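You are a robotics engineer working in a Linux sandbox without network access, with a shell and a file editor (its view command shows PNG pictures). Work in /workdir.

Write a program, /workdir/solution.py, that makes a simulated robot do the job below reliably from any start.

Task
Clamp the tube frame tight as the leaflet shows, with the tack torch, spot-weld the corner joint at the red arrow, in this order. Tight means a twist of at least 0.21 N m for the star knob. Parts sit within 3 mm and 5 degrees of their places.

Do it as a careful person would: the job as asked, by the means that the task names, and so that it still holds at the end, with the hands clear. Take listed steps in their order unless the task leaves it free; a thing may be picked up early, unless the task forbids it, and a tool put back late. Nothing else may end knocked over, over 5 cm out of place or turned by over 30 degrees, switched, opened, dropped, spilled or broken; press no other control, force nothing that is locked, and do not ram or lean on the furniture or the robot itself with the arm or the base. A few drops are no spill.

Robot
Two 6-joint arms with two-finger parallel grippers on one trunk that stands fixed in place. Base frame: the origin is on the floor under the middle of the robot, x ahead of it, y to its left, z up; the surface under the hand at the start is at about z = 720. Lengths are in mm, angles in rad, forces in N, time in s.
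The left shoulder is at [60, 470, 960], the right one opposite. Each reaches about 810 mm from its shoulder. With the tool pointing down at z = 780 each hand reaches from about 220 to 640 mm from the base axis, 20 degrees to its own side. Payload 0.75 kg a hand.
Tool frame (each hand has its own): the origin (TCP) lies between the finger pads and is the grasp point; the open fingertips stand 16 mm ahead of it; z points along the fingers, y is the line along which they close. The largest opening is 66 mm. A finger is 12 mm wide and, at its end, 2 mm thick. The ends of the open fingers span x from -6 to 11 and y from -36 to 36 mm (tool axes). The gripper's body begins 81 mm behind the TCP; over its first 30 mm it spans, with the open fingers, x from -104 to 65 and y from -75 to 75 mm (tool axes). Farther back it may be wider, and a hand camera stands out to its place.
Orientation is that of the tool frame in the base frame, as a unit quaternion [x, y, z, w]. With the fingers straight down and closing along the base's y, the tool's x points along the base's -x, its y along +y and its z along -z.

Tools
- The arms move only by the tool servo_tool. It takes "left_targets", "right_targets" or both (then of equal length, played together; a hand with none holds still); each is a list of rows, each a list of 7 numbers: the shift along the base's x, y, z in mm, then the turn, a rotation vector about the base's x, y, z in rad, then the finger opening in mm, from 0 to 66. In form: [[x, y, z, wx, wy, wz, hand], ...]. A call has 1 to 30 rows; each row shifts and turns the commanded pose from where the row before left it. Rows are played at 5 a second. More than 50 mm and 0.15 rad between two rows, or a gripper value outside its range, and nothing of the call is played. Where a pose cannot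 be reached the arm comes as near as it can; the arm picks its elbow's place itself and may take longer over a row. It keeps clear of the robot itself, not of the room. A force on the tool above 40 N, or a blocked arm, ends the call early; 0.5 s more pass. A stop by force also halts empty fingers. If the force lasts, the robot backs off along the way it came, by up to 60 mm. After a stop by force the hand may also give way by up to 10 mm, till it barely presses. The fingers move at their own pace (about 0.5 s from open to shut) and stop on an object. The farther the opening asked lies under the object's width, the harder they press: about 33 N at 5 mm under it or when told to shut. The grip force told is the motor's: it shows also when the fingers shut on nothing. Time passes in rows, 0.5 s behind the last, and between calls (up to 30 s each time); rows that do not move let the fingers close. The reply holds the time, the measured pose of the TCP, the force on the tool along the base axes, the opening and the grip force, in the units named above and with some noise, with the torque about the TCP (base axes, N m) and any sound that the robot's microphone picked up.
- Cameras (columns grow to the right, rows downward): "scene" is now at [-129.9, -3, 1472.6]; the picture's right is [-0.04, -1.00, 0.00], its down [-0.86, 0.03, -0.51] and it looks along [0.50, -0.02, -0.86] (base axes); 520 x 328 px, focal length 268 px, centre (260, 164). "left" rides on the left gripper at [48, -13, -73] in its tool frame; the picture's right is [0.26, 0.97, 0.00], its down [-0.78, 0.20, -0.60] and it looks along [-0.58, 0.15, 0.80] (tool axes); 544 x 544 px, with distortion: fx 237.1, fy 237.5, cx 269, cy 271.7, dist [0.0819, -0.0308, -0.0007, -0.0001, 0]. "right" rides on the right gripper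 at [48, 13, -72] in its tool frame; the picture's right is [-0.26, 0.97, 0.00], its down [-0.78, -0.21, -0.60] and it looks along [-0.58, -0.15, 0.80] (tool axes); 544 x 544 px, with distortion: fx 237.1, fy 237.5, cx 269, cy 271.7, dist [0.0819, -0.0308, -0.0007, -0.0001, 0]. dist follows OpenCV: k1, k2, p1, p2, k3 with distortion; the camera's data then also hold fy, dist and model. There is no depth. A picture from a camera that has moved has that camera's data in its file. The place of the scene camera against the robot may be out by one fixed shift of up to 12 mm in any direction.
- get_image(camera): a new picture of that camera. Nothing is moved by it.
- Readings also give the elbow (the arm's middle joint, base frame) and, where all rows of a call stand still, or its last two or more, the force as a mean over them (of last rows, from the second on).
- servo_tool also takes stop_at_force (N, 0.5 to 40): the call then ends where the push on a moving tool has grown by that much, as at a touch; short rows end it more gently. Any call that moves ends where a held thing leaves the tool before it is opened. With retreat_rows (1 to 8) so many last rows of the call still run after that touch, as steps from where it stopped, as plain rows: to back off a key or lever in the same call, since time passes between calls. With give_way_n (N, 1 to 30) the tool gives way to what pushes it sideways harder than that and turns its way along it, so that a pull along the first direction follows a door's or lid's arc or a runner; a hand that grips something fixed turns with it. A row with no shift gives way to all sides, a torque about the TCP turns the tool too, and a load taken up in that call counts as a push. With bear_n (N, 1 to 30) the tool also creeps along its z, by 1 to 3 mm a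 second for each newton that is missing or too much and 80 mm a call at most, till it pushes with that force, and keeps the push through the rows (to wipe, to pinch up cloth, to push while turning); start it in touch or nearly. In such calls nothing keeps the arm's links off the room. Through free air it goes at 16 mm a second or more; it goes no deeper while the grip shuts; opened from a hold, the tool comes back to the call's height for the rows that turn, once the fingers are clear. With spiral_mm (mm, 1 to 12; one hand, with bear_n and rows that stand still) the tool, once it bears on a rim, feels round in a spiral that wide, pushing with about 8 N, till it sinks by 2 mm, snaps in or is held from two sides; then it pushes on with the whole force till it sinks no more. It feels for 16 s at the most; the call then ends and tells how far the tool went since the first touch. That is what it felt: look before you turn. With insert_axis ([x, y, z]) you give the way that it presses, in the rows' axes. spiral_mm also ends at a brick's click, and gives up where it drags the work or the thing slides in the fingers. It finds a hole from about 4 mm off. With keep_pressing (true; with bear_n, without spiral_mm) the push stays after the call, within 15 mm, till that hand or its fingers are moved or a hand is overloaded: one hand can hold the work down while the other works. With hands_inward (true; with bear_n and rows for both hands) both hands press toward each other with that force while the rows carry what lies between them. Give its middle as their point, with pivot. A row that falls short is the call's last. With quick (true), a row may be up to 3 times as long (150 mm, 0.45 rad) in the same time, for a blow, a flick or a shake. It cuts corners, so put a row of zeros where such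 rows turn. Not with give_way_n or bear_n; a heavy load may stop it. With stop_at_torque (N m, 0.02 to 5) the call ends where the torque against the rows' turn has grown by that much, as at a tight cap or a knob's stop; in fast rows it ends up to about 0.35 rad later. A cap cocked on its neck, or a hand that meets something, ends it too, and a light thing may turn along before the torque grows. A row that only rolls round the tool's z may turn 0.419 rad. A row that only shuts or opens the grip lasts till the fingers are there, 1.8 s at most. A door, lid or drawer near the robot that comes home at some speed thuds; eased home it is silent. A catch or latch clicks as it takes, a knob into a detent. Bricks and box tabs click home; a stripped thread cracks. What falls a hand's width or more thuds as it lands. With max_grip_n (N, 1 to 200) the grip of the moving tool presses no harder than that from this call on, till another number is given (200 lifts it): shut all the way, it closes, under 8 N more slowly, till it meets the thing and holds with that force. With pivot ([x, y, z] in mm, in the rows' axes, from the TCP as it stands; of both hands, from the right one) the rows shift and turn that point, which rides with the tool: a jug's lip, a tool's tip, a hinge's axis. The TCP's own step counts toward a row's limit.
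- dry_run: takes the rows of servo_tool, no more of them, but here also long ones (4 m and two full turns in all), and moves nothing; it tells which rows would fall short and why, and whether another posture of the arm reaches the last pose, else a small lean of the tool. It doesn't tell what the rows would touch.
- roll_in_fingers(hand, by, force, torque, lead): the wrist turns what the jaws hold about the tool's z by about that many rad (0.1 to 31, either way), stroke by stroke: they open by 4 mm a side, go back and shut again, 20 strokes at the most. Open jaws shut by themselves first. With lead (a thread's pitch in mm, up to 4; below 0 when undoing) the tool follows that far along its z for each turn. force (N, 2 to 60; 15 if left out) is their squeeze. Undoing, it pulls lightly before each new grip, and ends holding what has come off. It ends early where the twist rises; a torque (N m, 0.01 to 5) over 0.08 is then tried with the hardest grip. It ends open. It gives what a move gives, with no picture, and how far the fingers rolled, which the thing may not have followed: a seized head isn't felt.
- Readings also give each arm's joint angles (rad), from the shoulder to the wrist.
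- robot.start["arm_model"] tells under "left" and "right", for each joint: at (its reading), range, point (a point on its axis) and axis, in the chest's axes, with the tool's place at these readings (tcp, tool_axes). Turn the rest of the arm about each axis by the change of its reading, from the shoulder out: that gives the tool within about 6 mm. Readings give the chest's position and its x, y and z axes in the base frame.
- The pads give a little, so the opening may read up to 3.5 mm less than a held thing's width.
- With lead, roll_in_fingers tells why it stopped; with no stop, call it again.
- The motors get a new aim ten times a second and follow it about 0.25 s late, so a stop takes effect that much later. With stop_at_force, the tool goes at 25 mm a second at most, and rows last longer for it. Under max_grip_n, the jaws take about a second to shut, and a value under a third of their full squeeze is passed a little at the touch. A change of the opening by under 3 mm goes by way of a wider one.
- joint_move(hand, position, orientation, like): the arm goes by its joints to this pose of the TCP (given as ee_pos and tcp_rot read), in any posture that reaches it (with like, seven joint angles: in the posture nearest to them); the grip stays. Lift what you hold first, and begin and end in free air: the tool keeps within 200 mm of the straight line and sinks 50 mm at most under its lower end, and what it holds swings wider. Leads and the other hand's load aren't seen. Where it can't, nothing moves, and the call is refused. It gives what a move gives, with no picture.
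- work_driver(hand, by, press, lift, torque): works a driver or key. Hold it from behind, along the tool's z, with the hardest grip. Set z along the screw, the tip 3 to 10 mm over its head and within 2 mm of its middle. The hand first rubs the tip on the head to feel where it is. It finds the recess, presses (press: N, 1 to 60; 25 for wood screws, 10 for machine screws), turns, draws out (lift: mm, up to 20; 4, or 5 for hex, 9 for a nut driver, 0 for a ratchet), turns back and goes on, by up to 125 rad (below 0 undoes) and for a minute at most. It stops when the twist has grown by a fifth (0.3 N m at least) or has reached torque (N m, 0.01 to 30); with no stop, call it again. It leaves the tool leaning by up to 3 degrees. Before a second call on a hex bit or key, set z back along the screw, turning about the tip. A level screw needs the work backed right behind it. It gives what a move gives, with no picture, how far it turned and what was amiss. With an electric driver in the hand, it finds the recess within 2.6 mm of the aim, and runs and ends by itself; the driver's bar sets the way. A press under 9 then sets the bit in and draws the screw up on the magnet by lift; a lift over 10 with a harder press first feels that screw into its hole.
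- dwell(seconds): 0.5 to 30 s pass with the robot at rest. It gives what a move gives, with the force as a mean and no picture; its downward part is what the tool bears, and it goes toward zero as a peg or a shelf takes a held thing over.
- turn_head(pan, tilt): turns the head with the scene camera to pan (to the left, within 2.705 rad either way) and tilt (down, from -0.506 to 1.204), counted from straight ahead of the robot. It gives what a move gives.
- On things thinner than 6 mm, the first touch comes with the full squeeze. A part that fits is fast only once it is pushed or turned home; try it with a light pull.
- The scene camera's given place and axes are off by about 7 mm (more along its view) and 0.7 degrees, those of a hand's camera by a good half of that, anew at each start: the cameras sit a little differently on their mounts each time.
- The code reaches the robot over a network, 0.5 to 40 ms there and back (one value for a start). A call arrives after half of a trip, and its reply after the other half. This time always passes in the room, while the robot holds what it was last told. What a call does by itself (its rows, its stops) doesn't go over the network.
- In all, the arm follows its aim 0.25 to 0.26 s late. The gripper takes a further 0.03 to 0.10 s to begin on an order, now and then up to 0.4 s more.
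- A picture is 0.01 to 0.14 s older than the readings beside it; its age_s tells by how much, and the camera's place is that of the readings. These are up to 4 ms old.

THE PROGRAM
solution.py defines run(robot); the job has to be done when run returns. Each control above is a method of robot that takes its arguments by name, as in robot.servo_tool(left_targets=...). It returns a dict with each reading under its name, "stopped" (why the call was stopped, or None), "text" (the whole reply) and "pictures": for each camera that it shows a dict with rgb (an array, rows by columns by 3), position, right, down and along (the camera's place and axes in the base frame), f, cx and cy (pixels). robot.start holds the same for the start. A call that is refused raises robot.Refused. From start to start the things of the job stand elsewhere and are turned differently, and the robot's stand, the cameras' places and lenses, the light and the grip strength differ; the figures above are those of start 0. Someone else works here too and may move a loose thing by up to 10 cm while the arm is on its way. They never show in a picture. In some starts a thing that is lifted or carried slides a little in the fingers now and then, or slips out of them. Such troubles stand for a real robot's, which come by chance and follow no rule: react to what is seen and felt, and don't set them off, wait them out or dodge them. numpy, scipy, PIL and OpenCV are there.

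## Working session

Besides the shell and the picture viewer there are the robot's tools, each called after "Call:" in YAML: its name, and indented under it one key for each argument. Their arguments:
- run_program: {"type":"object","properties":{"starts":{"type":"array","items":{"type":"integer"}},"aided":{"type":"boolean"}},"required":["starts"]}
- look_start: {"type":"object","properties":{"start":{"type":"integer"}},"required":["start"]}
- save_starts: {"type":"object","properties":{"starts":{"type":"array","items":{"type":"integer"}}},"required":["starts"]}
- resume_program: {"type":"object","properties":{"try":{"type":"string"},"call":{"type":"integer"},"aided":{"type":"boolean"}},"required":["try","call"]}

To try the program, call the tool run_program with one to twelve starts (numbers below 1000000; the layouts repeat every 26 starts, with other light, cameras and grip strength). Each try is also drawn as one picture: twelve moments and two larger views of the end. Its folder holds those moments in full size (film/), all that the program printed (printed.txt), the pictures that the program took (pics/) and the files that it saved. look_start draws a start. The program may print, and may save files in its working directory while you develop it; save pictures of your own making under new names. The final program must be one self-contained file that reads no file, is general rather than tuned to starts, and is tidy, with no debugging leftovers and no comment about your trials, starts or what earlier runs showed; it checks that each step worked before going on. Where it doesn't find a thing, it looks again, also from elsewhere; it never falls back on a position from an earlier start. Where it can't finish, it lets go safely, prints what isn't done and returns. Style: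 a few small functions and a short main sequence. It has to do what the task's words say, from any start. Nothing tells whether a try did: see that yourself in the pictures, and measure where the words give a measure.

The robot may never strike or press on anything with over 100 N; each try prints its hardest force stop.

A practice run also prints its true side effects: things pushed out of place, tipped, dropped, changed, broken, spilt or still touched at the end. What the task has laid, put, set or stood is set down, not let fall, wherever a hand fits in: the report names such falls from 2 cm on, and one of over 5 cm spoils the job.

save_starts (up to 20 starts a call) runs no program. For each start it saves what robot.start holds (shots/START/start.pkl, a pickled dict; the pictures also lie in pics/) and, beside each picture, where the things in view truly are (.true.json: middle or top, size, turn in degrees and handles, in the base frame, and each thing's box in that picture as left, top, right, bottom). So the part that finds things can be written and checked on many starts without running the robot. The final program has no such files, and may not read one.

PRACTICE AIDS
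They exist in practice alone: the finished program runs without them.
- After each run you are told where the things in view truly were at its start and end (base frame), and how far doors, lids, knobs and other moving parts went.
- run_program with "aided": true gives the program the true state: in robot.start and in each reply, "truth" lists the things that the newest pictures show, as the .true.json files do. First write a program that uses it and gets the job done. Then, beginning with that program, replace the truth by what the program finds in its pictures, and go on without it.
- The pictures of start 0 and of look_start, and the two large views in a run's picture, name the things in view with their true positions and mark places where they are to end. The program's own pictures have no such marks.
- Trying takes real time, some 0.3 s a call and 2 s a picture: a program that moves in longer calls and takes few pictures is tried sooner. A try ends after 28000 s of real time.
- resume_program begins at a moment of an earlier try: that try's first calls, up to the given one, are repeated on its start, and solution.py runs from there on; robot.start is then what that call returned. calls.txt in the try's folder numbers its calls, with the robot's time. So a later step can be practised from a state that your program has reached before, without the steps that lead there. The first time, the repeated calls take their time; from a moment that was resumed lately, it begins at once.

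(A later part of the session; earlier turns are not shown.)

View /workdir/tmp/a.png

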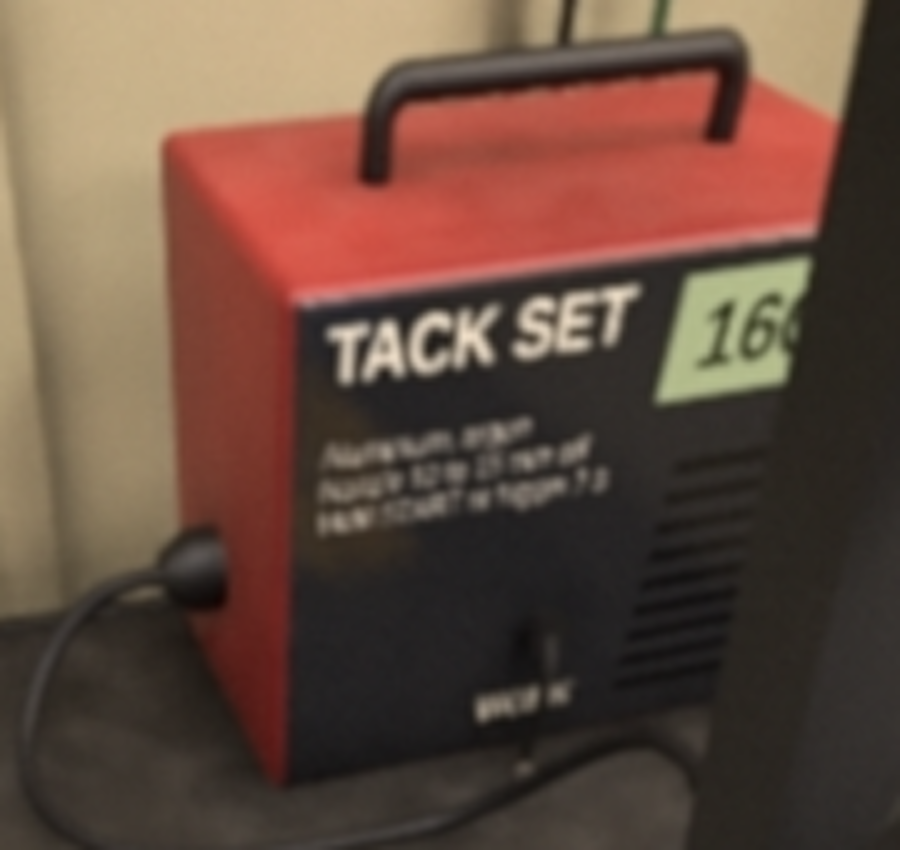

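Call:
look_start:
  start: 16

```text
t: 0.0
left_ee_pos: [368.5, 199.0, 1044.9]
left_tcp_rot: [0.0, 1.0, 0.004, -0.004]
left_ft_force: [-0.2, -0.5, 0.1]
left_ft_torque: [0.0, 0.0, -0.01]
left_grip_width: 66.0
left_gripper_force: 0.1
left_joint angles: [0.721, 0.182, 0.0, 1.388, 0.0, 1.585, 0.721]
left_elbow: [144.9, 395.1, 1244.1]
right_ee_pos: [394.8, -136.6, 971.5]
right_tcp_rot: [0.0, 1.0, -0.005, -0.004]
right_ft_force: [0.0, -0.3, 0.4]
right_ft_torque: [0.05, -0.02, -0.02]
right_grip_width: 66.0
right_gripper_force: 0.1
right_joint angles: [0.784, 0.426, 0.0, 1.271, 0.0, 1.461, 0.782]
right_elbow: [186.1, -344.1, 1209.1]
chest position: [-0.2, 0.1, 959.9]
chest axes: [[1.0, 0.0, 0.0], [0.0, 1.0, 0.0], [0.0, 0.0, 1.0]]
head pan, tilt: [0.065, 0.922]
pictures: runs/003_start16/pics/000_scene.png, runs/003_start16/pics/000_right.png, runs/003_start16/pics/000_left.png
```

View /workdir/runs/003_start16/pics/000_right.png

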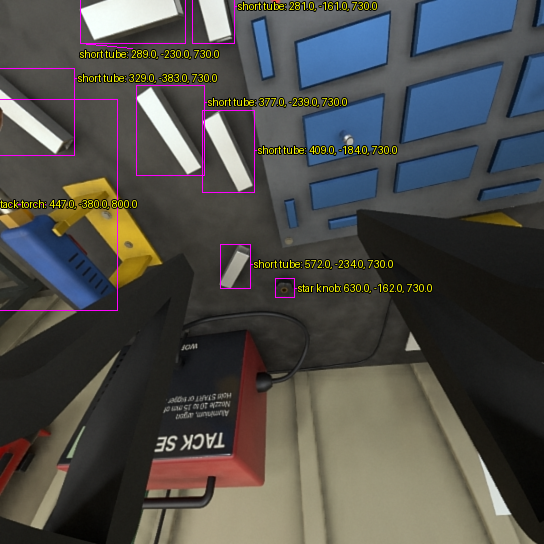

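```bash
cd /workdir; cat shots/4/pics/000_scene.true.json | python3 -m json.tool | tail -60 | tr -d '\n ' ; echo; python3 -c "
import json,glob,collections
c=collections.Counter()
for f in glob.glob('shots/*/pics/*.true.json'):
    d=json.load(open(f))
    for t in d['things']:
        c[(t['name'],tuple(t['size']),tuple(t.keys()))]+=1
    c[tuple(d.keys())]+=1
for k,v in c.items(): print(k,v)
"; ls -R runs
```

```text
},{"name":"tacktorch","centre":[447.0,-430.0,800.0],"size":[267.0,32.0,81.0],"yaw":180.0,"tilt":0,"foot_top_z":[760.0,841.0],"handles":[[475.0,-430.0,823.0]],"box":[336,78,354,135]},{"name":"framejig","centre":[415.0,-10.0,746.0],"size":[380.0,270.0,52.0],"yaw":-90.0,"tilt":0,"foot_top_z":[720.0,772.0],"box":[208,103,297,159]}]}
('long tube', (320.0, 20.0, 20.0), ('name', 'centre', 'size', 'yaw', 'tilt', 'foot_top_z', 'box')) 125
('cross tube', (159.0, 20.0, 20.0), ('name', 'centre', 'size', 'yaw', 'tilt', 'foot_top_z', 'box')) 209
('short tube', (79.0, 20.0, 20.0), ('name', 'centre', 'size', 'yaw', 'tilt', 'foot_top_z', 'box')) 372
('clamp bar', (320.0, 25.0, 10.0), ('name', 'centre', 'size', 'yaw', 'tilt', 'foot_top_z', 'box')) 52
('star knob', (32.0, 32.0, 20.0), ('name', 'centre', 'size', 'yaw', 'tilt', 'foot_top_z', 'box')) 98
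('tack torch', (267.0, 32.0, 81.0), ('name', 'centre', 'size', 'yaw', 'tilt', 'foot_top_z', 'handles', 'box')) 52
('time_s', 'things') 78
('cross tube', (159.0, 20.0, 20.0), ('name', 'centre', 'size', 'yaw', 'tilt', 'foot_top_z')) 103
('clamp bar', (320.0, 25.0, 10.0), ('name', 'centre', 'size', 'yaw', 'tilt', 'foot_top_z')) 26
('short tube', (79.0, 20.0, 20.0), ('name', 'centre', 'size', 'yaw', 'tilt', 'foot_top_z')) 96
('star knob', (32.0, 32.0, 20.0), ('name', 'centre', 'size', 'yaw', 'tilt', 'foot_top_z')) 46
('tack torch', (267.0, 32.0, 81.0), ('name', 'centre', 'size', 'yaw', 'tilt', 'foot_top_z', 'handles')) 26
('long tube', (320.0, 20.0, 20.0), ('name', 'centre', 'size', 'yaw', 'tilt', 'foot_top_z')) 31
('frame jig', (380.0, 270.0, 52.0), ('name', 'centre', 'size', 'yaw', 'tilt', 'foot_top_z', 'box')) 12
runs:
003_start16

runs/003_start16:
pics

runs/003_start16/pics:
000_left.json
000_left.png
000_right.json
000_right.png
000_scene.json
000_scene.png
```

```bash
cd /workdir; cat > solution.py <<'EOF'
import numpy as np, pickle, time, os
from scipy.spatial.transform import Rotation as Rot
DOWN=np.diag([-1.,1,-1])
LOG=[]
def pose(r,h): return np.array(r[h+'_ee_pos']),Rot.from_quat(r[h+'_tcp_rot']).as_matrix()
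def run(robot):
    print(os.getcwd(), [a for a in dir(robot) if not a.startswith('_')])
    st=robot.start
    print(st.keys()); print(st.get('truth'))
    cmd={h:pose(st,h) for h in ('left','right')}
    def go(h,p,R,g=66,**kw):
        p0,R0=cmd[h]; d=np.array(p)-p0; w=Rot.from_matrix(R@R0.T).as_rotvec()
        n=int(max(np.linalg.norm(d)/30,np.linalg.norm(w)/.12,1))+1
        rows=[[*(d/n),*(w/n),g]]*n
        r=robot.servo_tool(**{h+'_targets':[list(map(float,x)) for x in rows]},**kw)
        cmd[h]=(np.array(p,float),R)
        pm,Rm=pose(r,h)
        print(h,'t',r['t'],'cmd',np.round(p,1),'err',np.round(pm-p,1),np.round(np.degrees(Rot.from_matrix(Rm@R.T).as_rotvec()),2),'F',r[h+'_ft_force'],r['stopped'],list(r['pictures']))
        LOG.append((h,np.array(p),R,r))
        return r
    def E(yaw=0,pitch=0): return Rot.from_euler('z',yaw,degrees=True).as_matrix()@Rot.from_euler('y',pitch,degrees=True).as_matrix()@DOWN
    r=go('left',[300,400,1000],E()); print(r['text']); print(r.keys())
    r=go('right',[300,-400,1000],E())
    r=robot.get_image(camera='scene'); print(r['text']); LOG.append(('scene',None,None,r))
    go('left',[380,-60,930],E(0,25))
    r=robot.get_image(camera='left'); LOG.append(('left',None,None,r))
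    go('left',[420,-60,880],E(0,25))
    go('left',[420,-60,820],E(0,0))
    go('left',[420,30,820],E(0,0))
    go('left',[420,30,820],E(-90,0))
    go('left',[420,30,900],E(0,0))
    go('left',[560,30,860],E(0,0))
    go('left',[600,150,920],E(0,-40))
    go('left',[640,200,920],E(0,-50))
    go('left',[300,400,1000],E())
    go('right',[400,-60,880],E(0,25))
    go('right',[370,-160,820],E(0,0))
    go('right',[400,-350,850],E(0,0))
    go('right',[400,-480,930],E(0,0))
    go('right',[480,-480,930],E(0,25))
    go('right',[480,-350,880],E(-90,0))
    go('right',[600,-380,950],E(0,-30))
    go('right',[660,-400,930],E(0,-50))
    go('right',[300,-400,1000],E())
    pickle.dump(LOG,open('log.pkl','wb'))
EOF
```

```text
(no output)
```

Call:
run_program:
  starts: [0]
  aided: true

```text
start 0: the program ran to its end; ended at 47 s after 23 calls; force stops 0; side effects: none; picture: runs/004_start0/film.png
truly, at the start (base frame, mm): long tube middle [479.0, 152.0, 730.0], turned 0.0 degrees; long tube middle [469.0, 204.0, 730.0], turned 4.0 degrees; cross tube middle [406.0, 263.0, 730.0], turned 4.0 degrees; cross tube middle [585.0, 275.0, 730.0], turned 0.0 degrees; cross tube middle [447.0, 366.0, 730.0], turned 3.0 degrees; cross tube middle [662.0, 390.0, 730.0], turned 83.0 degrees; short tube middle [334.0, -269.0, 730.0], turned 1.0 degrees; short tube middle [342.0, -353.0, 730.0], turned 107.0 degrees; short tube middle [473.0, -289.0, 730.0], turned 14.0 degrees; short tube middle [440.0, -355.0, 730.0], turned 2.0 degrees; short tube middle [663.0, -250.0, 730.0], turned 25.0 degrees; short tube middle [603.0, -348.0, 730.0], turned -128.0 degrees; clamp bar middle [435.0, 453.0, 725.0], turned 15.0 degrees; star knob middle [410.0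, -424.0, 730.0], turned -166.0 degrees; star knob middle [384.0, -504.0, 730.0], turned 120.0 degrees; tack torch middle [497.0, -480.0, 800.0], turned 180.0 degrees
truly, at the end (base frame, mm): long tube middle [479.0, 152.0, 730.0], turned 0.0 degrees; long tube middle [469.0, 204.0, 730.0], turned 4.0 degrees; cross tube middle [406.0, 263.0, 730.0], turned 4.0 degrees; cross tube middle [585.0, 275.0, 730.0], turned 0.0 degrees; cross tube middle [447.0, 366.0, 730.0], turned 3.0 degrees; cross tube middle [662.0, 390.0, 730.0], turned 83.0 degrees; short tube middle [334.0, -269.0, 730.0], turned 1.0 degrees; short tube middle [342.0, -353.0, 730.0], turned 107.0 degrees; short tube middle [473.0, -289.0, 730.0], turned 14.0 degrees; short tube middle [440.0, -355.0, 730.0], turned 2.0 degrees; short tube middle [663.0, -250.0, 730.0], turned 25.0 degrees; short tube middle [603.0, -348.0, 730.0], turned -128.0 degrees; clamp bar middle [435.0, 453.0, 725.0], turned 15.0 degrees; star knob middle [410.0, -424.0, 730.0], turned -166.0 degrees; star knob middle [384.0, -504.0, 730.0], turned 120.0 degrees; tack torch middle [497.0, -480.0, 800.0], turned 180.0 degrees
1.042]
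dict_keys(['stopped', 'text', 't', 'left_ee_pos', 'left_tcp_rot', 'left_ft_force', 'left_ft_torque', 'left_grip_width', 'left_gripper_force', 'left_joint angles', 'left_elbow', 'right_ee_pos', 'right_tcp_rot', 'right_ft_force', 'right_ft_torque', 'right_grip_width', 'right_gripper_force', 'right_joint angles', 'right_elbow', "left joints allow a turn about the tool's z of", 'chest position', 'chest axes', 'head pan, tilt', 'truth', 'pictures'])
right t 4.9 cmd [ 300 -400 1000] err [ 1.5 -0.9  1.5] [0.23 0.69 0.23] F [9.5, 3.3, 3.3] None []
taken
left t 8.3 cmd [380 -60 930] err [-14.5  85.2  17.2] [-0.32 -5.42  0.66] F [-11.3, 13.6, -2.6] None []
left t 9.1 cmd [420 -60 880] err [-51.8  86.5  51.5] [ 0.82 -4.49  0.52] F [-9.0, 9.0, 0.3] None []
left t 10.5 cmd [420 -60 820] err [-51.2  90.3  36.6] [ 1.83 -3.33 -0.11] F [11.9, -16.9, -2.4] None []
left t 11.8 cmd [420  30 820] err [-51.9  86.6  48. ] [ 0.8  -4.01 -0.23] F [9.6, -11.8, -1.5] None []
left t 15.1 cmd [420  30 820] err [-53.1  89.7  52.2] [-4.3   2.19  0.08] F [-7.2, 7.6, -2.8] None []
left t 18.4 cmd [420  30 900] err [-50.6  90.4  40.9] [ 0.92 -3.55 -0.34] F [-1.4, 1.6, -7.6] None []
left t 20.0 cmd [560  30 860] err [-52.2  88.   55.7] [-0.46 -4.59 -0.23] F [-19.1, 15.5, -4.6] None []
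left t 21.8 cmd [600 150 920] err [-49.9  84.4  41. ] [ 0.26 -3.18 -0.39] F [12.9, -9.1, -0.2] None []
left t 22.9 cmd [640 200 920] err [-48.7  86.6  46.3] [ 0.08 -3.59 -0.72] F [10.1, -7.5, -0.9] None []
left t 26.2 cmd [ 300  400 1000] err [-46.7  86.4  60.1] [-1.03 -5.04 -0.11] F [6.6, 1.2, 2.3] None []
right t 29.3 cmd [400 -60 880] err [-0.7 -3.5 -1. ] [ 0.04 -0.4  -0.36] F [-14.5, -13.7, -1.8] None []
right t 30.8 cmd [ 370 -160  820] err [ -2.3  -3.9 -10.1] [-1.03  1.26 -0.11] F [8.5, 8.7, -4.4] None []
right t 32.8 cmd [ 400 -350  850] err [-4.6  1.8 -4.6] [0.   0.69 0.11] F [10.3, 3.7, -4.2] None []
right t 34.5 cmd [ 400 -480  930] err [-4.9  3.7 -6.8] [0.69 1.38 0.11] F [0.4, -0.3, -7.8] None []
right t 35.9 cmd [ 480 -480  930] err [-0.4 -1.   3.3] [ 0.62 -0.29 -0.37] F [-16.4, 0.3, -3.6] None []
right t 39.2 cmd [ 480 -350  880] err [-3.6 -2.6 -9.2] [-1.3   1.62 -0.  ] F [13.2, 2.8, -0.8] None []
right t 42.5 cmd [ 600 -380  950] err [ -4.3   0.5 -17.8] [0.   2.23 0.  ] F [-2.4, 0.2, -3.9] None []
right t 43.7 cmd [ 660 -400  930] err [-0.1  3.   1.1] [0.47 0.1  0.35] F [2.1, 0.7, 4.2] None []
right t 46.8 cmd [ 300 -400 1000] err [3.9 2.9 2.3] [ 0.46  0.11 -0.34] F [9.9, 1.4, 1.9] None []
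```

```bash
cd /workdir; ls -R runs/004_start0; cat runs/004_start0/printed.txt | cut -c1-1500 | head -50; cat runs/004_start0/calls.txt | cut -c1-300; python3 -c "
import pickle
L=pickle.load(open('runs/004_start0/log.pkl','rb'))
print(L[3][3]['text']); print(L[2][3].keys(), L[2][3]['pictures'].keys())
"
```

```text
runs/004_start0:
calls.txt
film
film.png
log.pkl
pics
printed.txt
solution.py

runs/004_start0/film:
00_0s.png
01_5s.png
02_5s.png
03_10s.png
04_18s.png
05_26s.png
06_26s.png
07_33s.png
08_39s.png
09_47s.png
10_47s.png
11_47s.png

runs/004_start0/pics:
000_left.json
000_left.png
000_right.json
000_right.png
000_scene.json
000_scene.png
003_scene.json
003_scene.png
005_left.json
005_left.png
/workdir/runs/004_start0 ['Refused', 'start']
dict_keys(['stopped', 'text', 't', 'left_ee_pos', 'left_tcp_rot', 'left_ft_force', 'left_ft_torque', 'left_grip_width', 'left_gripper_force', 'left_joint angles', 'left_elbow', 'right_ee_pos', 'right_tcp_rot', 'right_ft_force', 'right_ft_torque', 'right_grip_width', 'right_gripper_force', 'right_joint angles', 'right_elbow', 'chest position', 'chest axes', 'head pan, tilt', 'truth', 'pictures', 'arm_model'])
[{'name': 'long tube', 'centre': [479.0, 152.0, 730.0], 'size': [320.0, 20.0, 20.0], 'yaw': 0.0, 'tilt': 0, 'foot_top_z': [720.0, 740.0]}, {'name': 'long tube', 'centre': [469.0, 204.0, 730.0], 'size': [320.0, 20.0, 20.0], 'yaw': 4.0, 'tilt': 0, 'foot_top_z': [720.0, 740.0]}, {'name': 'cross tube', 'centre': [406.0, 263.0, 730.0], 'size': [159.0, 20.0, 20.0], 'yaw': 4.0, 'tilt': 0, 'foot_top_z': [720.0, 740.0]}, {'name': 'cross tube', 'centre': [585.0, 275.0, 730.0], 'size': [159.0, 20.0, 20.0], 'yaw': 0.0, 'tilt': 0, 'foot_top_z': [720.0, 740.0]}, {'name': 'cross tube', 'centre': [447.0, 366.0, 730.0], 'size': [159.0, 20.0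, 20.0], 'yaw': 3.0, 'tilt': 0, 'foot_top_z': [720.0, 740.0]}, {'name': 'cross tube', 'centre': [662.0, 390.0, 730.0], 'size': [159.0, 20.0, 20.0], 'yaw': 83.0, 'tilt': 0, 'foot_top_z': [720.0, 740.0]}, {'name': 'short tube', 'centre': [334.0, -269.0, 730.0], 'size': [79.0, 20.0, 20.0], 'yaw': 1.0, 'tilt': 0, 'foot_top_z': [720.0, 740.0]}, {'name': 'short tube', 'centre': [342.0, -353.0, 730.0], 'size': [79.0, 20.0, 20.0], 'yaw': 107.0, 'tilt': 0, 'foot_top_z': [720.0, 740.0]}, {'name': 'short tube', 'centre': [473.0, -289.0, 730.0], 'size': [79.0, 20.0, 20.0], 'yaw': 14.0, 'tilt': 0, 'foot_top_z': [720.0, 740.0]}, {'name': 'short tube', 'centre': [440.0, -355.0, 730.0], 'size': [79.0, 20.0, 20.0], 'yaw': 2.0, 'tilt': 0, 'foot_top_z': [720.0, 740.0]}, {'name': 'short tube', 'centre': [663.0, -250.0, 730.0], 'size': [79.0, 20.0, 20.0], 'yaw': 25.0, 'tilt': 0
left t 2.9 cmd [ 300  400 1000] err [ 2.2 -1.4  4.6] [-0.46  0.34  0.11] F [10.9, -5.3, 2.2] None []
t: 2.9
left_ee_pos: [302.2, 398.6, 1004.6]
left_tcp_rot: [-0.001, 1.0, -0.004, -0.003]
left_ft_force: [10.9, -5.3, 2.2]
left_ft_torque: [0.05, -0.2, 0.02]
left_grip_width: 65.9
left_gripper_force: 0.0
left_joint angles: [0.278, -0.33, 0.0, 2.096, 0.012, 1.379, 0.274]
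left_elbow: [20.9, 481.0, 1263.0]
right_ee_pos: [359.1, -214.6, 1045.6]
right_tcp_rot: [-0.001, 1.0, -0.002, -0.003]
right_ft_force: [4.3, 4.7, 3.5]
right_ft_torque: [-0.21, 0.2, -0.01]
right_grip_width: 65.9
right_gripper_force: 0.0
right_joint angles: [0.707, 0.12, 0.0, 1.47, -0.002, 1.56, 0.705]
right_elbow: [131.9, -407.9, 1250.9]
left joints allow a turn about the tool's z of: [3.316, -2.793]
chest position: [-0.0, -0.0, 960.0]
chest axes: [[1.0, 0.0, 0.0], [0.0, 1.0, 0.0], [0.0, 0.0, 1.0]]
head pan, tilt: [-0.038, 1.042]
dict_keys(['stopped', 'text', 't', 'left_ee_pos', 'left_tcp_rot', 'left_ft_force', 'left_ft_torque', 'left_grip_width', 'left_gripper_force', 'left_joint angles', 'left_elbow', 'right_ee_pos', 'right_tcp_rot', 'right_ft_force', 'right_ft_torque', 'right_grip_width', 'right_gripper_force', 'right_joint angles', 'right_elbow', "left joints allow a turn about the tool's z of", 'chest position', 'chest axes', 'head pan, tilt', 'truth', 'pictures'])
right t 4.9 cmd [ 300 -400 1000] err [ 1.5 -0.9  1.5] [0.23 0.69 0.23] F [9.5, 3.3, 3.3] None []
taken
left t 8.3 cmd [380 -60 930] err [-14.5  85.2  17.2] [-0.32 -5.42  0.66] F [-11.3, 13.6, -2.6] None []
left t 9.1 cmd [420 -60 880] err [-51.8  86.5  51.5] [ 0.82 -4.49  0.52] F [-9.0, 9.0, 0.3] None []
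left t 10.5 cmd [420 -60 820] err [-51.2  90.3  36.6] [ 1.83 -3.33 -0.11] F [11.9, -16.9, -2.4] None []
left t 11.8 cmd [420  30 820] err [-51.9  86.6  48. ] [ 0.8  -4.01 -0.23] F [9.6, -11.8, -1.5] None []
left t 15.1 cmd [420  30 820] err [-53.1  89.7  52.2] [-4.3   2.19  0.08] F [-7.2, 7.6, -2.8] None []
left t 18.4 cmd [420  30 900] err [-50.6  90.4  40.9] [ 0.92 -3.55 -0.34] F [-1.4, 1.6, -7.6] None []
left t 20.0 cmd [560  30 860] err [-52.2  88.   55.7] [-0.46 -4.59 -0.23] F [-19.1, 15.5, -4.6] None []
left t 21.8 cmd [600 150 920] err [-49.9  84.4  41. ] [ 0.26 -3.18 -0.39] F [12.9, -9.1, -0.2] None []
left t 22.9 cmd [640 200 920] err [-48.7  86.6  46.3] [ 0.08 -3.59 -0.72] F [10.1, -7.5, -0.9] None []
left t 26.2 cmd [ 300  400 1000] err [-46.7  86.4  60.1] [-1.03 -5.04 -0.11] F [6.6, 1.2, 2.3] None []
right t 29.3 cmd [400 -60 880] err [-0.7 -3.5 -1. ] [ 0.04 -0.4  -0.36] F [-14.5, -13.7, -1.8] None []
right t 30.8 cmd [ 370 -160  820] err [ -2.3  -3.9 -10.1] [-1.03  1.26 -0.11] F [8.5, 8.7, -4.4] None []
right t 32.8 cmd [ 400 -350  850] err [-4.6  1.8 -4.6] [0.   0.69 0.11] F [10.3, 3.7, -4.2] None []
right t 34.5 cmd [ 400 -480  930] err [-4.9  3.7 -6.8] [0.69 1.38 0.11] F [0.4, -0.3, -7.8] None []
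right t 35.9 cmd [ 480 -480  930] err [-0.4 -1.   3.3] [ 0.62 -0.29 -0.37] F [-16.4, 0.3, -3.6] None []
right t 39.2 cmd [ 480 -350  880] err [-3.6 -2.6 -9.2] [-1.3   1.62 -0.  ] F [13.2, 2.8, -0.8] None []
right t 42.5 cmd [ 600 -380  950] err [ -4.3   0.5 -17.8] [0.   2.23 0.  ] F [-2.4, 0.2, -3.9] None []
right t 43.7 cmd [ 660 -400  930] err [-0.1  3.   1.1] [0.47 0.1  0.35] F [2.1, 0.7, 4.2] None []
right t 46.8 cmd [ 300 -400 1000] err [3.9 2.9 2.3] [ 0.46  0.11 -0.34] F [9.9, 1.4, 1.9] None []
1 2.9 s servo_tool
2 4.9 s servo_tool
3 4.9 s get_image
4 8.3 s servo_tool
5 8.3 s get_image
6 9.1 s servo_tool
7 10.5 s servo_tool
8 11.8 s servo_tool
9 15.1 s servo_tool
10 18.4 s servo_tool
11 20.0 s servo_tool
12 21.8 s servo_tool
13 22.9 s servo_tool
14 26.2 s servo_tool
15 29.3 s servo_tool
16 30.8 s servo_tool
17 32.8 s servo_tool
18 34.5 s servo_tool
19 35.9 s servo_tool
20 39.2 s servo_tool
21 42.5 s servo_tool
22 43.7 s servo_tool
23 46.8 s servo_tool
t: 8.3
left_ee_pos: [365.5, 25.2, 947.2]
left_tcp_rot: [-0.005, 0.985, -0.004, -0.17]
left_ft_force: [-11.3, 13.6, -2.6]
left_ft_torque: [-0.14, -0.2, 0.07]
left_grip_width: 65.9
left_gripper_force: 0.1
left_joint angles: [0.871, 1.018, 0.0, 0.323, 0.293, 2.002, 0.977]
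left_elbow: [245.0, 250.9, 1067.0]
left hand out of reach, approached as far as the arm can: row 14 (row 14: the arm is stretched; short by 29.0 mm and 0.035 rad)
right_ee_pos: [300.4, -402.5, 1000.8]
right_tcp_rot: [0.0, 1.0, 0.003, -0.005]
right_ft_force: [7.7, 3.7, 2.3]
right_ft_torque: [-0.12, 0.27, -0.02]
right_grip_width: 65.9
right_gripper_force: 0.1
right_joint angles: [0.267, -0.333, 0.0, 2.114, 0.009, 1.372, 0.264]
right_elbow: [20.1, -481.0, 1263.0]
left joints allow a turn about the tool's z of: [4.014, -2.094]
chest position: [-0.0, -0.0, 960.0]
chest axes: [[1.0, 0.0, 0.0], [0.0, 1.0, 0.0], [0.0, 0.0, 1.0]]
head pan, tilt: [-0.038, 1.042]
dict_keys(['stopped', 'text', 'taken', 'truth', 'pictures']) dict_keys(['scene'])
```

```bash
cd /workdir; cat > kin.py <<'EOF'
import numpy as np
from scipy.spatial.transform import Rotation as Rot
DOWN=np.diag([-1.,1,-1])
def rv(v): return Rot.from_rotvec(v).as_matrix()
def Rz(a): return rv([0,0,a])
def Ry(a): return rv([0,a,0])
def Rx(a): return rv([a,0,0])
def log(R): return Rot.from_matrix(R).as_rotvec()
def E(yaw=0,pitch=0,roll=0): return Rz(np.radians(yaw))@Ry(np.radians(pitch))@Rx(np.radians(roll))@DOWN
def pose(r,h): return np.array(r[h+'_ee_pos']),Rot.from_quat(r[h+'_tcp_rot']).as_matrix()
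class Kin:
    def __init__(s,m,chest=(0,0,960)):
        k=[0,1,3,4,5,6]
        s.at=np.array(m['at'])[k]; s.rng=np.array(m['range'])[k]
        s.pt=np.array(m['point'])[k]+chest; ax=np.array(m['axis'])[k]; s.ax=ax/np.linalg.norm(ax,axis=1)[:,None]
        s.p=np.array(m['tcp'])+chest; s.R=Rot.from_matrix(np.array(m['tool_axes']).T).as_matrix()
    def fk(s,q,full=False):
        R=np.eye(3);t=np.zeros(3);P=[];A=[]
        for i in range(6):
            P.append(R@s.pt[i]+t);A.append(R@s.ax[i])
            Ri=rv(s.ax[i]*(q[i]-s.at[i])); t=t+R@(s.pt[i]-Ri@s.pt[i]); R=R@Ri
        p=R@s.p+t
        if full: return p,R@s.R,np.array(P),np.array(A)
        return p,R@s.R
    def jac(s,q):
        p,R,P,A=s.fk(q,True); return np.vstack([np.cross(A,p-P).T,A.T])
    def ik(s,p,R,q):
        q=np.array(q,float)
        for _ in range(30):
            p0,R0=s.fk(q); e=np.r_[p-p0,log(R@R0.T)]
            d=np.linalg.solve(s.jac(q),e); q+=d*min(1,.3/max(abs(d).max(),1e-9))
            if abs(d).max()<1e-7: break
        return q
EOF
python3 -c "
from kin import *
import pickle
np.set_printoptions(precision=3,suppress=True,linewidth=200)
s=pickle.load(open('shots/0/start.pkl','rb'))
L=pickle.load(open('runs/004_start0/log.pkl','rb'))
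for h in ('left','right'):
    K=Kin(s['arm_model'][h])
    print(h,K.fk(np.zeros(6),True))
    for hh,p,R,r in L:
        if hh==h and p is not None:
            q=np.array(r[h+'_joint angles'])[[0,1,3,4,5,6]]
            pm,Rm=pose(r,h); pf,Rf=K.fk(q)
            print(q,pf-pm,np.degrees(log(Rf@Rm.T)), (K.ik(p,R,q)-q) if h=='right' else '')
"
cat > solution.py <<'EOF'
import sys; sys.path.insert(0,'/workdir')
from kin import *
import pickle,time
LOG=[]
def run(robot):
    st=robot.start
    cmd={h:pose(st,h) for h in ('left','right')}
    def go(h,p,R,g=66,pic=True,**kw):
        p0,R0=cmd[h]; d=np.array(p)-p0; w=log(R@R0.T)
        n=int(max(np.linalg.norm(d)/30,np.linalg.norm(w)/.12,1))+1
        rows=[[*(d/n),*(w/n),g]]*n+[[0]*6+[g]]*2
        t0=time.time()
        r=robot.servo_tool(**{h+'_targets':[list(map(float,x)) for x in rows]},**kw)
        t1=time.time()
        cmd[h]=(np.array(p,float),R)
        pm,Rm=pose(r,h)
        im=robot.get_image(camera=h) if pic else None
        print(h,'t',r['t'],'cmd',np.round(p,1),'err',np.round(pm-p,1),np.round(np.degrees(log(Rm@R.T)),2),'F',r[h+'_ft_force'],r['stopped'],'reach' in r['text'],round(t1-t0,2),round(time.time()-t1,2))
        LOG.append((h,np.array(p),R,r,im))
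        return r
    go('left',[300,400,950],E(0,20))
    go('left',[400,300,900],E(0,20))
    go('left',[450,200,850],E(0,0))
    go('left',[640,200,920],E(-10,-35))
    go('left',[600,100,850],E(-30,-45))
    go('left',[400,400,900],E(),pic=False)
    go('left',[400,430,800],E(0,10))
    go('left',[300,400,1000],E(),pic=False)
    go('right',[400,-100,900],E(0,20))
    go('right',[400,-60,830],E(0,0))
    go('right',[330,-100,800],E(0,0))
    go('right',[430,-200,800],E(0,0))
    go('right',[450,-200,800],E(90,-30))
    go('right',[450,-120,800],E(90,-30))
    go('right',[370,-260,780],E(0,0))
    go('right',[390,-390,800],E(0,0))
    go('right',[400,-400,930],E(0,0),pic=False)
    go('right',[440,-480,900],E(0,10))
    go('right',[480,-350,930],E(-90,0),pic=False)
    go('right',[480,-400,830],E(-90,-25))
    go('right',[480,-400,930],E(-90,0),pic=False)
    go('right',[700,-400,930],E(0,-40))
    go('right',[760,-400,880],E(0,-50))
    go('right',[300,-400,1000],E(),pic=False)
    pickle.dump(LOG,open('log.pkl','wb'))
EOF
```

```text
left (array([ 119.328,  470.033, 1759.746]), array([[ 1.   ,  0.001, -0.001],
       [-0.001,  1.   ,  0.   ],
       [ 0.001, -0.   ,  1.   ]]), array([[  60.   ,  470.   ,  912.   ],
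       [  60.   ,  470.   ,  960.   ],
       [ 119.54 ,  470.06 , 1259.992],
       [ 119.529,  469.976, 1459.956],
       [ 119.475,  470.004, 1559.925],
       [ 119.38 ,  469.994, 1664.735]]), array([[ 0.,  0., -1.],
       [-0.,  1.,  0.],
       [-0.,  1.,  0.],
       [ 0., -0., -1.],
       [-0.,  1., -0.],
       [ 0., -0., -1.]]))
[ 0.278 -0.33   2.096  0.012  1.379  0.274] [ 0.285 -0.197  0.578] [-0.138 -0.026 -0.162] 
[0.871 1.018 0.323 0.293 2.002 0.977] [ 0.294  0.305 -0.263] [ 0.026 -0.046  0.025] 
[0.867 1.068 0.281 0.295 2.019 0.976] [-0.13  -0.246 -0.244] [-0.106 -0.04  -0.015] 
[ 0.983  0.749  1.103 -0.066  1.285  0.998] [-0.345 -0.268 -0.022] [-0.069  0.094 -0.036] 
[ 0.881  0.483  1.539 -0.07   1.087  0.909] [-0.17  -0.312 -0.023] [-0.027 -0.     0.073] 
[ 0.817  0.469  1.546  0.089  1.1   -0.792] [0.056 0.207 0.542] [-0.037  0.02   0.034] 
[ 0.871  0.396  1.422 -0.058  1.297  0.878] [-0.058 -0.4    0.15 ] [-0.03   0.063 -0.063] 
[ 0.681  0.799  0.81  -0.044  1.466  0.679] [0.334 0.21  0.285] [ 0.011 -0.014 -0.016] 
[ 0.586  0.316  1.667 -0.709  0.62   1.051] [ 0.299  0.79  -0.302] [0.097 0.024 0.027] 
[ 0.456  0.312  1.754 -1.094  0.4    1.333] [-0.165 -0.175 -0.381] [0.001 0.049 0.008] 
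[-0.112 -0.607  2.115  0.026  1.55  -0.115] [0.016 0.152 0.106] [ 0.096  0.064 -0.035] 
right (array([ 119.503, -470.054, 1759.799]), array([[ 1.   , -0.001, -0.001],
       [ 0.001,  1.   ,  0.   ],
       [ 0.001, -0.   ,  1.   ]]), array([[  60.   , -470.   ,  912.   ],
       [  60.   , -470.   ,  960.   ],
       [ 119.5  , -469.979, 1260.021],
       [ 119.483, -470.02 , 1460.07 ],
       [ 119.524, -469.97 , 1560.089],
       [ 119.552, -470.021, 1664.794]]), array([[ 0.,  0.,  1.],
       [-0.,  1.,  0.],
       [-0.,  1., -0.],
       [-0., -0.,  1.],
       [-0.,  1.,  0.],
       [-0.,  0.,  1.]]))
[ 0.274 -0.328  2.107  0.005  1.374  0.269] [-0.124 -0.289 -0.048] [-0.128 -0.035 -0.048] [ 0.01  -0.009  0.013 -0.005 -0.014  0.014]
[0.764 1.012 0.585 0.307 1.848 0.812] [ 0.7   -0.407  0.111] [-0.032 -0.064 -0.194] [ 0.004  0.042 -0.082  0.008  0.046  0.009]
[0.78  0.52  1.698 0.005 0.951 0.778] [0.727 0.081 0.32 ] [ 0.1  -0.03  0.01] [ 0.005 -0.023  0.001 -0.004 -0.005  0.006]
[0.346 0.239 2.026 0.007 0.888 0.339] [0.253 0.302 0.32 ] [ 0.077 -0.02  -0.018] [-0.007 -0.006 -0.009 -0.007  0.005 -0.001]
[-0.024  0.042  1.995  0.012  1.129 -0.033] [ 0.087  0.383 -0.482] [-0.026 -0.049  0.05 ] [-0.005 -0.01  -0.015 -0.012  0.001  0.003]
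[-0.028  0.565  1.23   0.002  1.78  -0.023] [-0.164 -0.391  0.246] [ 0.027  0.059 -0.107] [ 0.008  0.008 -0.    -0.011 -0.004  0.003]
[ 0.281  0.41   1.649 -0.016  1.115  1.859] [ 0.077 -0.206  0.291] [-0.05  -0.075 -0.043] [-0.003 -0.02  -0.     0.017 -0.012 -0.011]
[ 0.201  0.396  1.532 -0.138  0.742  0.279] [ 0.017 -0.351  0.01 ] [-0.006 -0.056  0.03 ] [ 0.001 -0.023 -0.013 -0.011 -0.001  0.006]
[ 0.157  0.468  1.593 -0.48   0.241  0.574] [ 0.488 -0.329 -0.06 ] [ 0.115 -0.057 -0.122] [-0.001  0.     0.004 -0.039  0.     0.032]
[ 0.284 -0.325  2.101  0.009  1.365  0.286] [-0.091  0.049  0.145] [ 0.042 -0.058  0.075] [-0.    -0.012  0.019 -0.009 -0.005 -0.003]
```

Call:
run_program:
  starts: [0]
  aided: true

```text
start 0: the program ran to its end; ended at 58 s after 42 calls; force stops 0; side effects: none; picture: runs/005_start0/film.png
truly, at the start (base frame, mm): long tube middle [479.0, 152.0, 730.0], turned 0.0 degrees; long tube middle [469.0, 204.0, 730.0], turned 4.0 degrees; cross tube middle [406.0, 263.0, 730.0], turned 4.0 degrees; cross tube middle [585.0, 275.0, 730.0], turned 0.0 degrees; cross tube middle [447.0, 366.0, 730.0], turned 3.0 degrees; cross tube middle [662.0, 390.0, 730.0], turned 83.0 degrees; short tube middle [334.0, -269.0, 730.0], turned 1.0 degrees; short tube middle [342.0, -353.0, 730.0], turned 107.0 degrees; short tube middle [473.0, -289.0, 730.0], turned 14.0 degrees; short tube middle [440.0, -355.0, 730.0], turned 2.0 degrees; short tube middle [663.0, -250.0, 730.0], turned 25.0 degrees; short tube middle [603.0, -348.0, 730.0], turned -128.0 degrees; clamp bar middle [435.0, 453.0, 725.0], turned 15.0 degrees; star knob middle [410.0, -424.0, 730.0], turned -166.0 degrees; star knob middle [384.0, -504.0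, 730.0], turned 120.0 degrees; tack torch middle [497.0, -480.0, 800.0], turned 180.0 degrees
truly, at the end (base frame, mm): long tube middle [479.0, 152.0, 730.0], turned 0.0 degrees; long tube middle [469.0, 204.0, 730.0], turned 4.0 degrees; cross tube middle [406.0, 263.0, 730.0], turned 4.0 degrees; cross tube middle [585.0, 275.0, 730.0], turned 0.0 degrees; cross tube middle [447.0, 366.0, 730.0], turned 3.0 degrees; cross tube middle [662.0, 390.0, 730.0], turned 83.0 degrees; short tube middle [334.0, -269.0, 730.0], turned 1.0 degrees; short tube middle [342.0, -353.0, 730.0], turned 107.0 degrees; short tube middle [473.0, -289.0, 730.0], turned 14.0 degrees; short tube middle [440.0, -355.0, 730.0], turned 2.0 degrees; short tube middle [663.0, -250.0, 730.0], turned 25.0 degrees; short tube middle [603.0, -348.0, 730.0], turned -128.0 degrees; clamp bar middle [435.0, 453.0, 725.0], turned 15.0 degrees; star knob middle [410.0, -424.0, 730.0], turned -166.0 degrees; star knob middle [384.0, -504.0, 730.0], turned 120.0 degrees; tack torch middle [497.0, -480.0, 800.0], turned 180.0 degrees
left t 7.2 cmd [450 200 850] err [-3.3  4.2  5.6] [-0.57  0.34  0.  ] F [-11.1, 8.3, 1.1] None False 0.74 0.64
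left t 9.6 cmd [640 200 920] err [-2.7 -0.3 -1. ] [-0.24  0.92 -0.45] F [-16.7, 8.3, -1.1] None False 0.91 0.73
left t 11.5 cmd [600 100 850] err [1.7 2.  4.9] [-0.9   0.14 -0.5 ] F [3.7, -3.3, 4.1] None False 0.85 0.75
left t 15.0 cmd [400 400 900] err [-0.3 -0.2 -2.8] [-0.69  0.92  0.11] F [11.9, -3.8, -2.4] None False 1.47 0.0
left t 16.8 cmd [400 430 800] err [-5.9  0.4  7. ] [-0.78  0.21  0.3 ] F [-10.3, 0.5, 3.7] None False 0.68 0.77
left t 19.3 cmd [ 300  400 1000] err [-1.   0.6 -0.3] [-0.57  1.15  0.11] F [0.4, 0.2, -7.1] None False 1.0 0.0
right t 21.6 cmd [ 400 -100  900] err [ 0.6 -3.5  0. ] [-0.04 -0.42 -0.23] F [-12.5, -11.2, -1.3] None False 0.9 0.78
right t 23.2 cmd [400 -60 830] err [-1.  -3.2 -5.3] [-0.23  0.34  0.11] F [6.1, 7.8, 0.9] None False 0.6 0.72
right t 24.7 cmd [ 330 -100  800] err [ -2.3  -4.6 -12.2] [-1.38  0.69 -0.11] F [9.3, 11.6, -5.2] None False 0.71 0.64
right t 26.6 cmd [ 430 -200  800] err [-5.7 -4.4 -8.7] [-0.69  0.8   0.  ] F [-4.3, -2.8, -3.9] None False 0.8 0.72
right t 30.4 cmd [ 450 -200  800] err [-4.4 -1.   2.6] [0.18 1.59 0.34] F [-9.8, -3.7, 2.6] None False 1.5 0.9
right t 31.9 cmd [ 450 -120  800] err [-3.7 -3.8 -0.1] [0.1  1.78 0.56] F [-10.0, -6.2, 4.3] None False 0.6 0.71
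right t 35.6 cmd [ 370 -260  780] err [-5.3 -2.1 -7.3] [-0.34  0.69  0.11] F [8.2, 5.1, -7.4] None False 1.41 0.73
right t 37.6 cmd [ 390 -390  800] err [-3.9  1.4 -4.2] [0.23 0.8  0.  ] F [8.5, 2.4, -8.0] None False 0.78 0.64
right t 39.5 cmd [ 400 -400  930] err [-4.1 -0.2 -6.3] [ 0.23  1.49 -0.11] F [-0.1, 0.3, -8.7] None False 0.74 0.0
right t 41.2 cmd [ 440 -480  900] err [-4.3  1.8  1.3] [ 1.02 -0.13 -0.2 ] F [-12.4, 1.4, -0.7] None False 0.65 0.77
right t 45.0 cmd [ 480 -350  930] err [-1.8 -0.9  1.3] [-0.89 -0.08 -0.  ] F [-11.1, -4.4, -1.4] None False 1.54 0.0
right t 46.7 cmd [ 480 -400  830] err [ 2.1 -0.8  4. ] [-0.58 -0.38  0.17] F [2.4, 1.0, 4.0] None False 0.68 1.67
right t 48.5 cmd [ 480 -400  930] err [ -3.3   1.5 -12.9] [-1.3   1.62 -0.  ] F [0.4, 0.9, -6.9] None False 0.68 0.0
right t 52.4 cmd [ 700 -400  930] err [-3.8  0.8 -3.7] [0.39 0.48 0.26] F [-15.3, -1.1, 0.7] None False 1.54 0.78
right t 53.9 cmd [ 760 -400  880] err [-4.6  2.  -5.5] [0.07 0.71 0.66] F [-17.3, -2.6, 3.0] None False 0.68 0.61
right t 58.0 cmd [ 300 -400 1000] err [2.8 1.  3.1] [ 0.57 -0.11  0.23] F [10.9, 1.7, 1.5] None False 1.64 0.0
```

```bash
cd /workdir; cat > mont.py <<'EOF'
import sys,cv2,numpy as np,glob
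def mont(files,cols=3,scale=1.0,out='/workdir/tmp/m.png',flip=True):
    ims=[]
    for f in files:
        im=cv2.imread(f)
        if flip and 'scene' not in f and 'film' not in f: im=im[::-1,::-1].copy()
        im=cv2.resize(im,None,fx=scale,fy=scale,interpolation=cv2.INTER_AREA if scale<1 else cv2.INTER_CUBIC)
        cv2.putText(im,f.split('/')[-1],(4,14),0,.5,(0,255,255),1); ims.append(im)
    H=max(i.shape[0] for i in ims);W=max(i.shape[1] for i in ims)
    rows=(len(ims)+cols-1)//cols
    M=np.zeros((rows*H,cols*W,3),np.uint8)
    for k,i in enumerate(ims): M[k//cols*H:k//cols*H+i.shape[0],k%cols*W:k%cols*W+i.shape[1]]=i
    cv2.imwrite(out,M)
if __name__=='__main__':
    mont(sys.argv[4:],int(sys.argv[2]),float(sys.argv[3]),'/workdir/tmp/'+sys.argv[1])
EOF
ls runs/005_start0/pics/*.png | xargs -n1 basename | tr '\n' ' '; P=runs/005_start0/pics; python3 mont.py a.png 3 1 $P/00[2468]_left.png $P/01[03]_left.png;  python3 mont.py b.png 3 1 $(ls $P/*_right.png | tail -n +2| head -6);  python3 mont.py c.png 3 1 $(ls $P/*_right.png | tail -n +8)
```

```text
000_left.png 000_right.png 000_scene.png 002_left.png 005_left.png 007_left.png 009_left.png 012_left.png 016_left.png 019_right.png 022_right.png 024_right.png 026_right.png 029_right.png 031_right.png 034_right.png 036_right.png 040_right.png 044_right.png 048_right.png 050_right.png [ WARN:0@0.019] global loadsave.cpp:275 findDecoder imread_('runs/005_start0/pics/01[03]_left.png'): can't open/read file: check file path/integrity
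Traceback (most recent call last):
  File "/workdir/mont.py", line 15, in <module>
    mont(sys.argv[4:],int(sys.argv[2]),float(sys.argv[3]),'/workdir/tmp/'+sys.argv[1])
    ~~~~^^^^^^^^^^^^^^^^^^^^^^^^^^^^^^^^^^^^^^^^^^^^^^^^^^^^^^^^^^^^^^^^^^^^^^^^^^^^^^
  File "/workdir/mont.py", line 6, in mont
    if flip and 'scene' not in f and 'film' not in f: im=im[::-1,::-1].copy()
                                                         ~~^^^^^^^^^^^
TypeError: 'NoneType' object is not subscriptable
```

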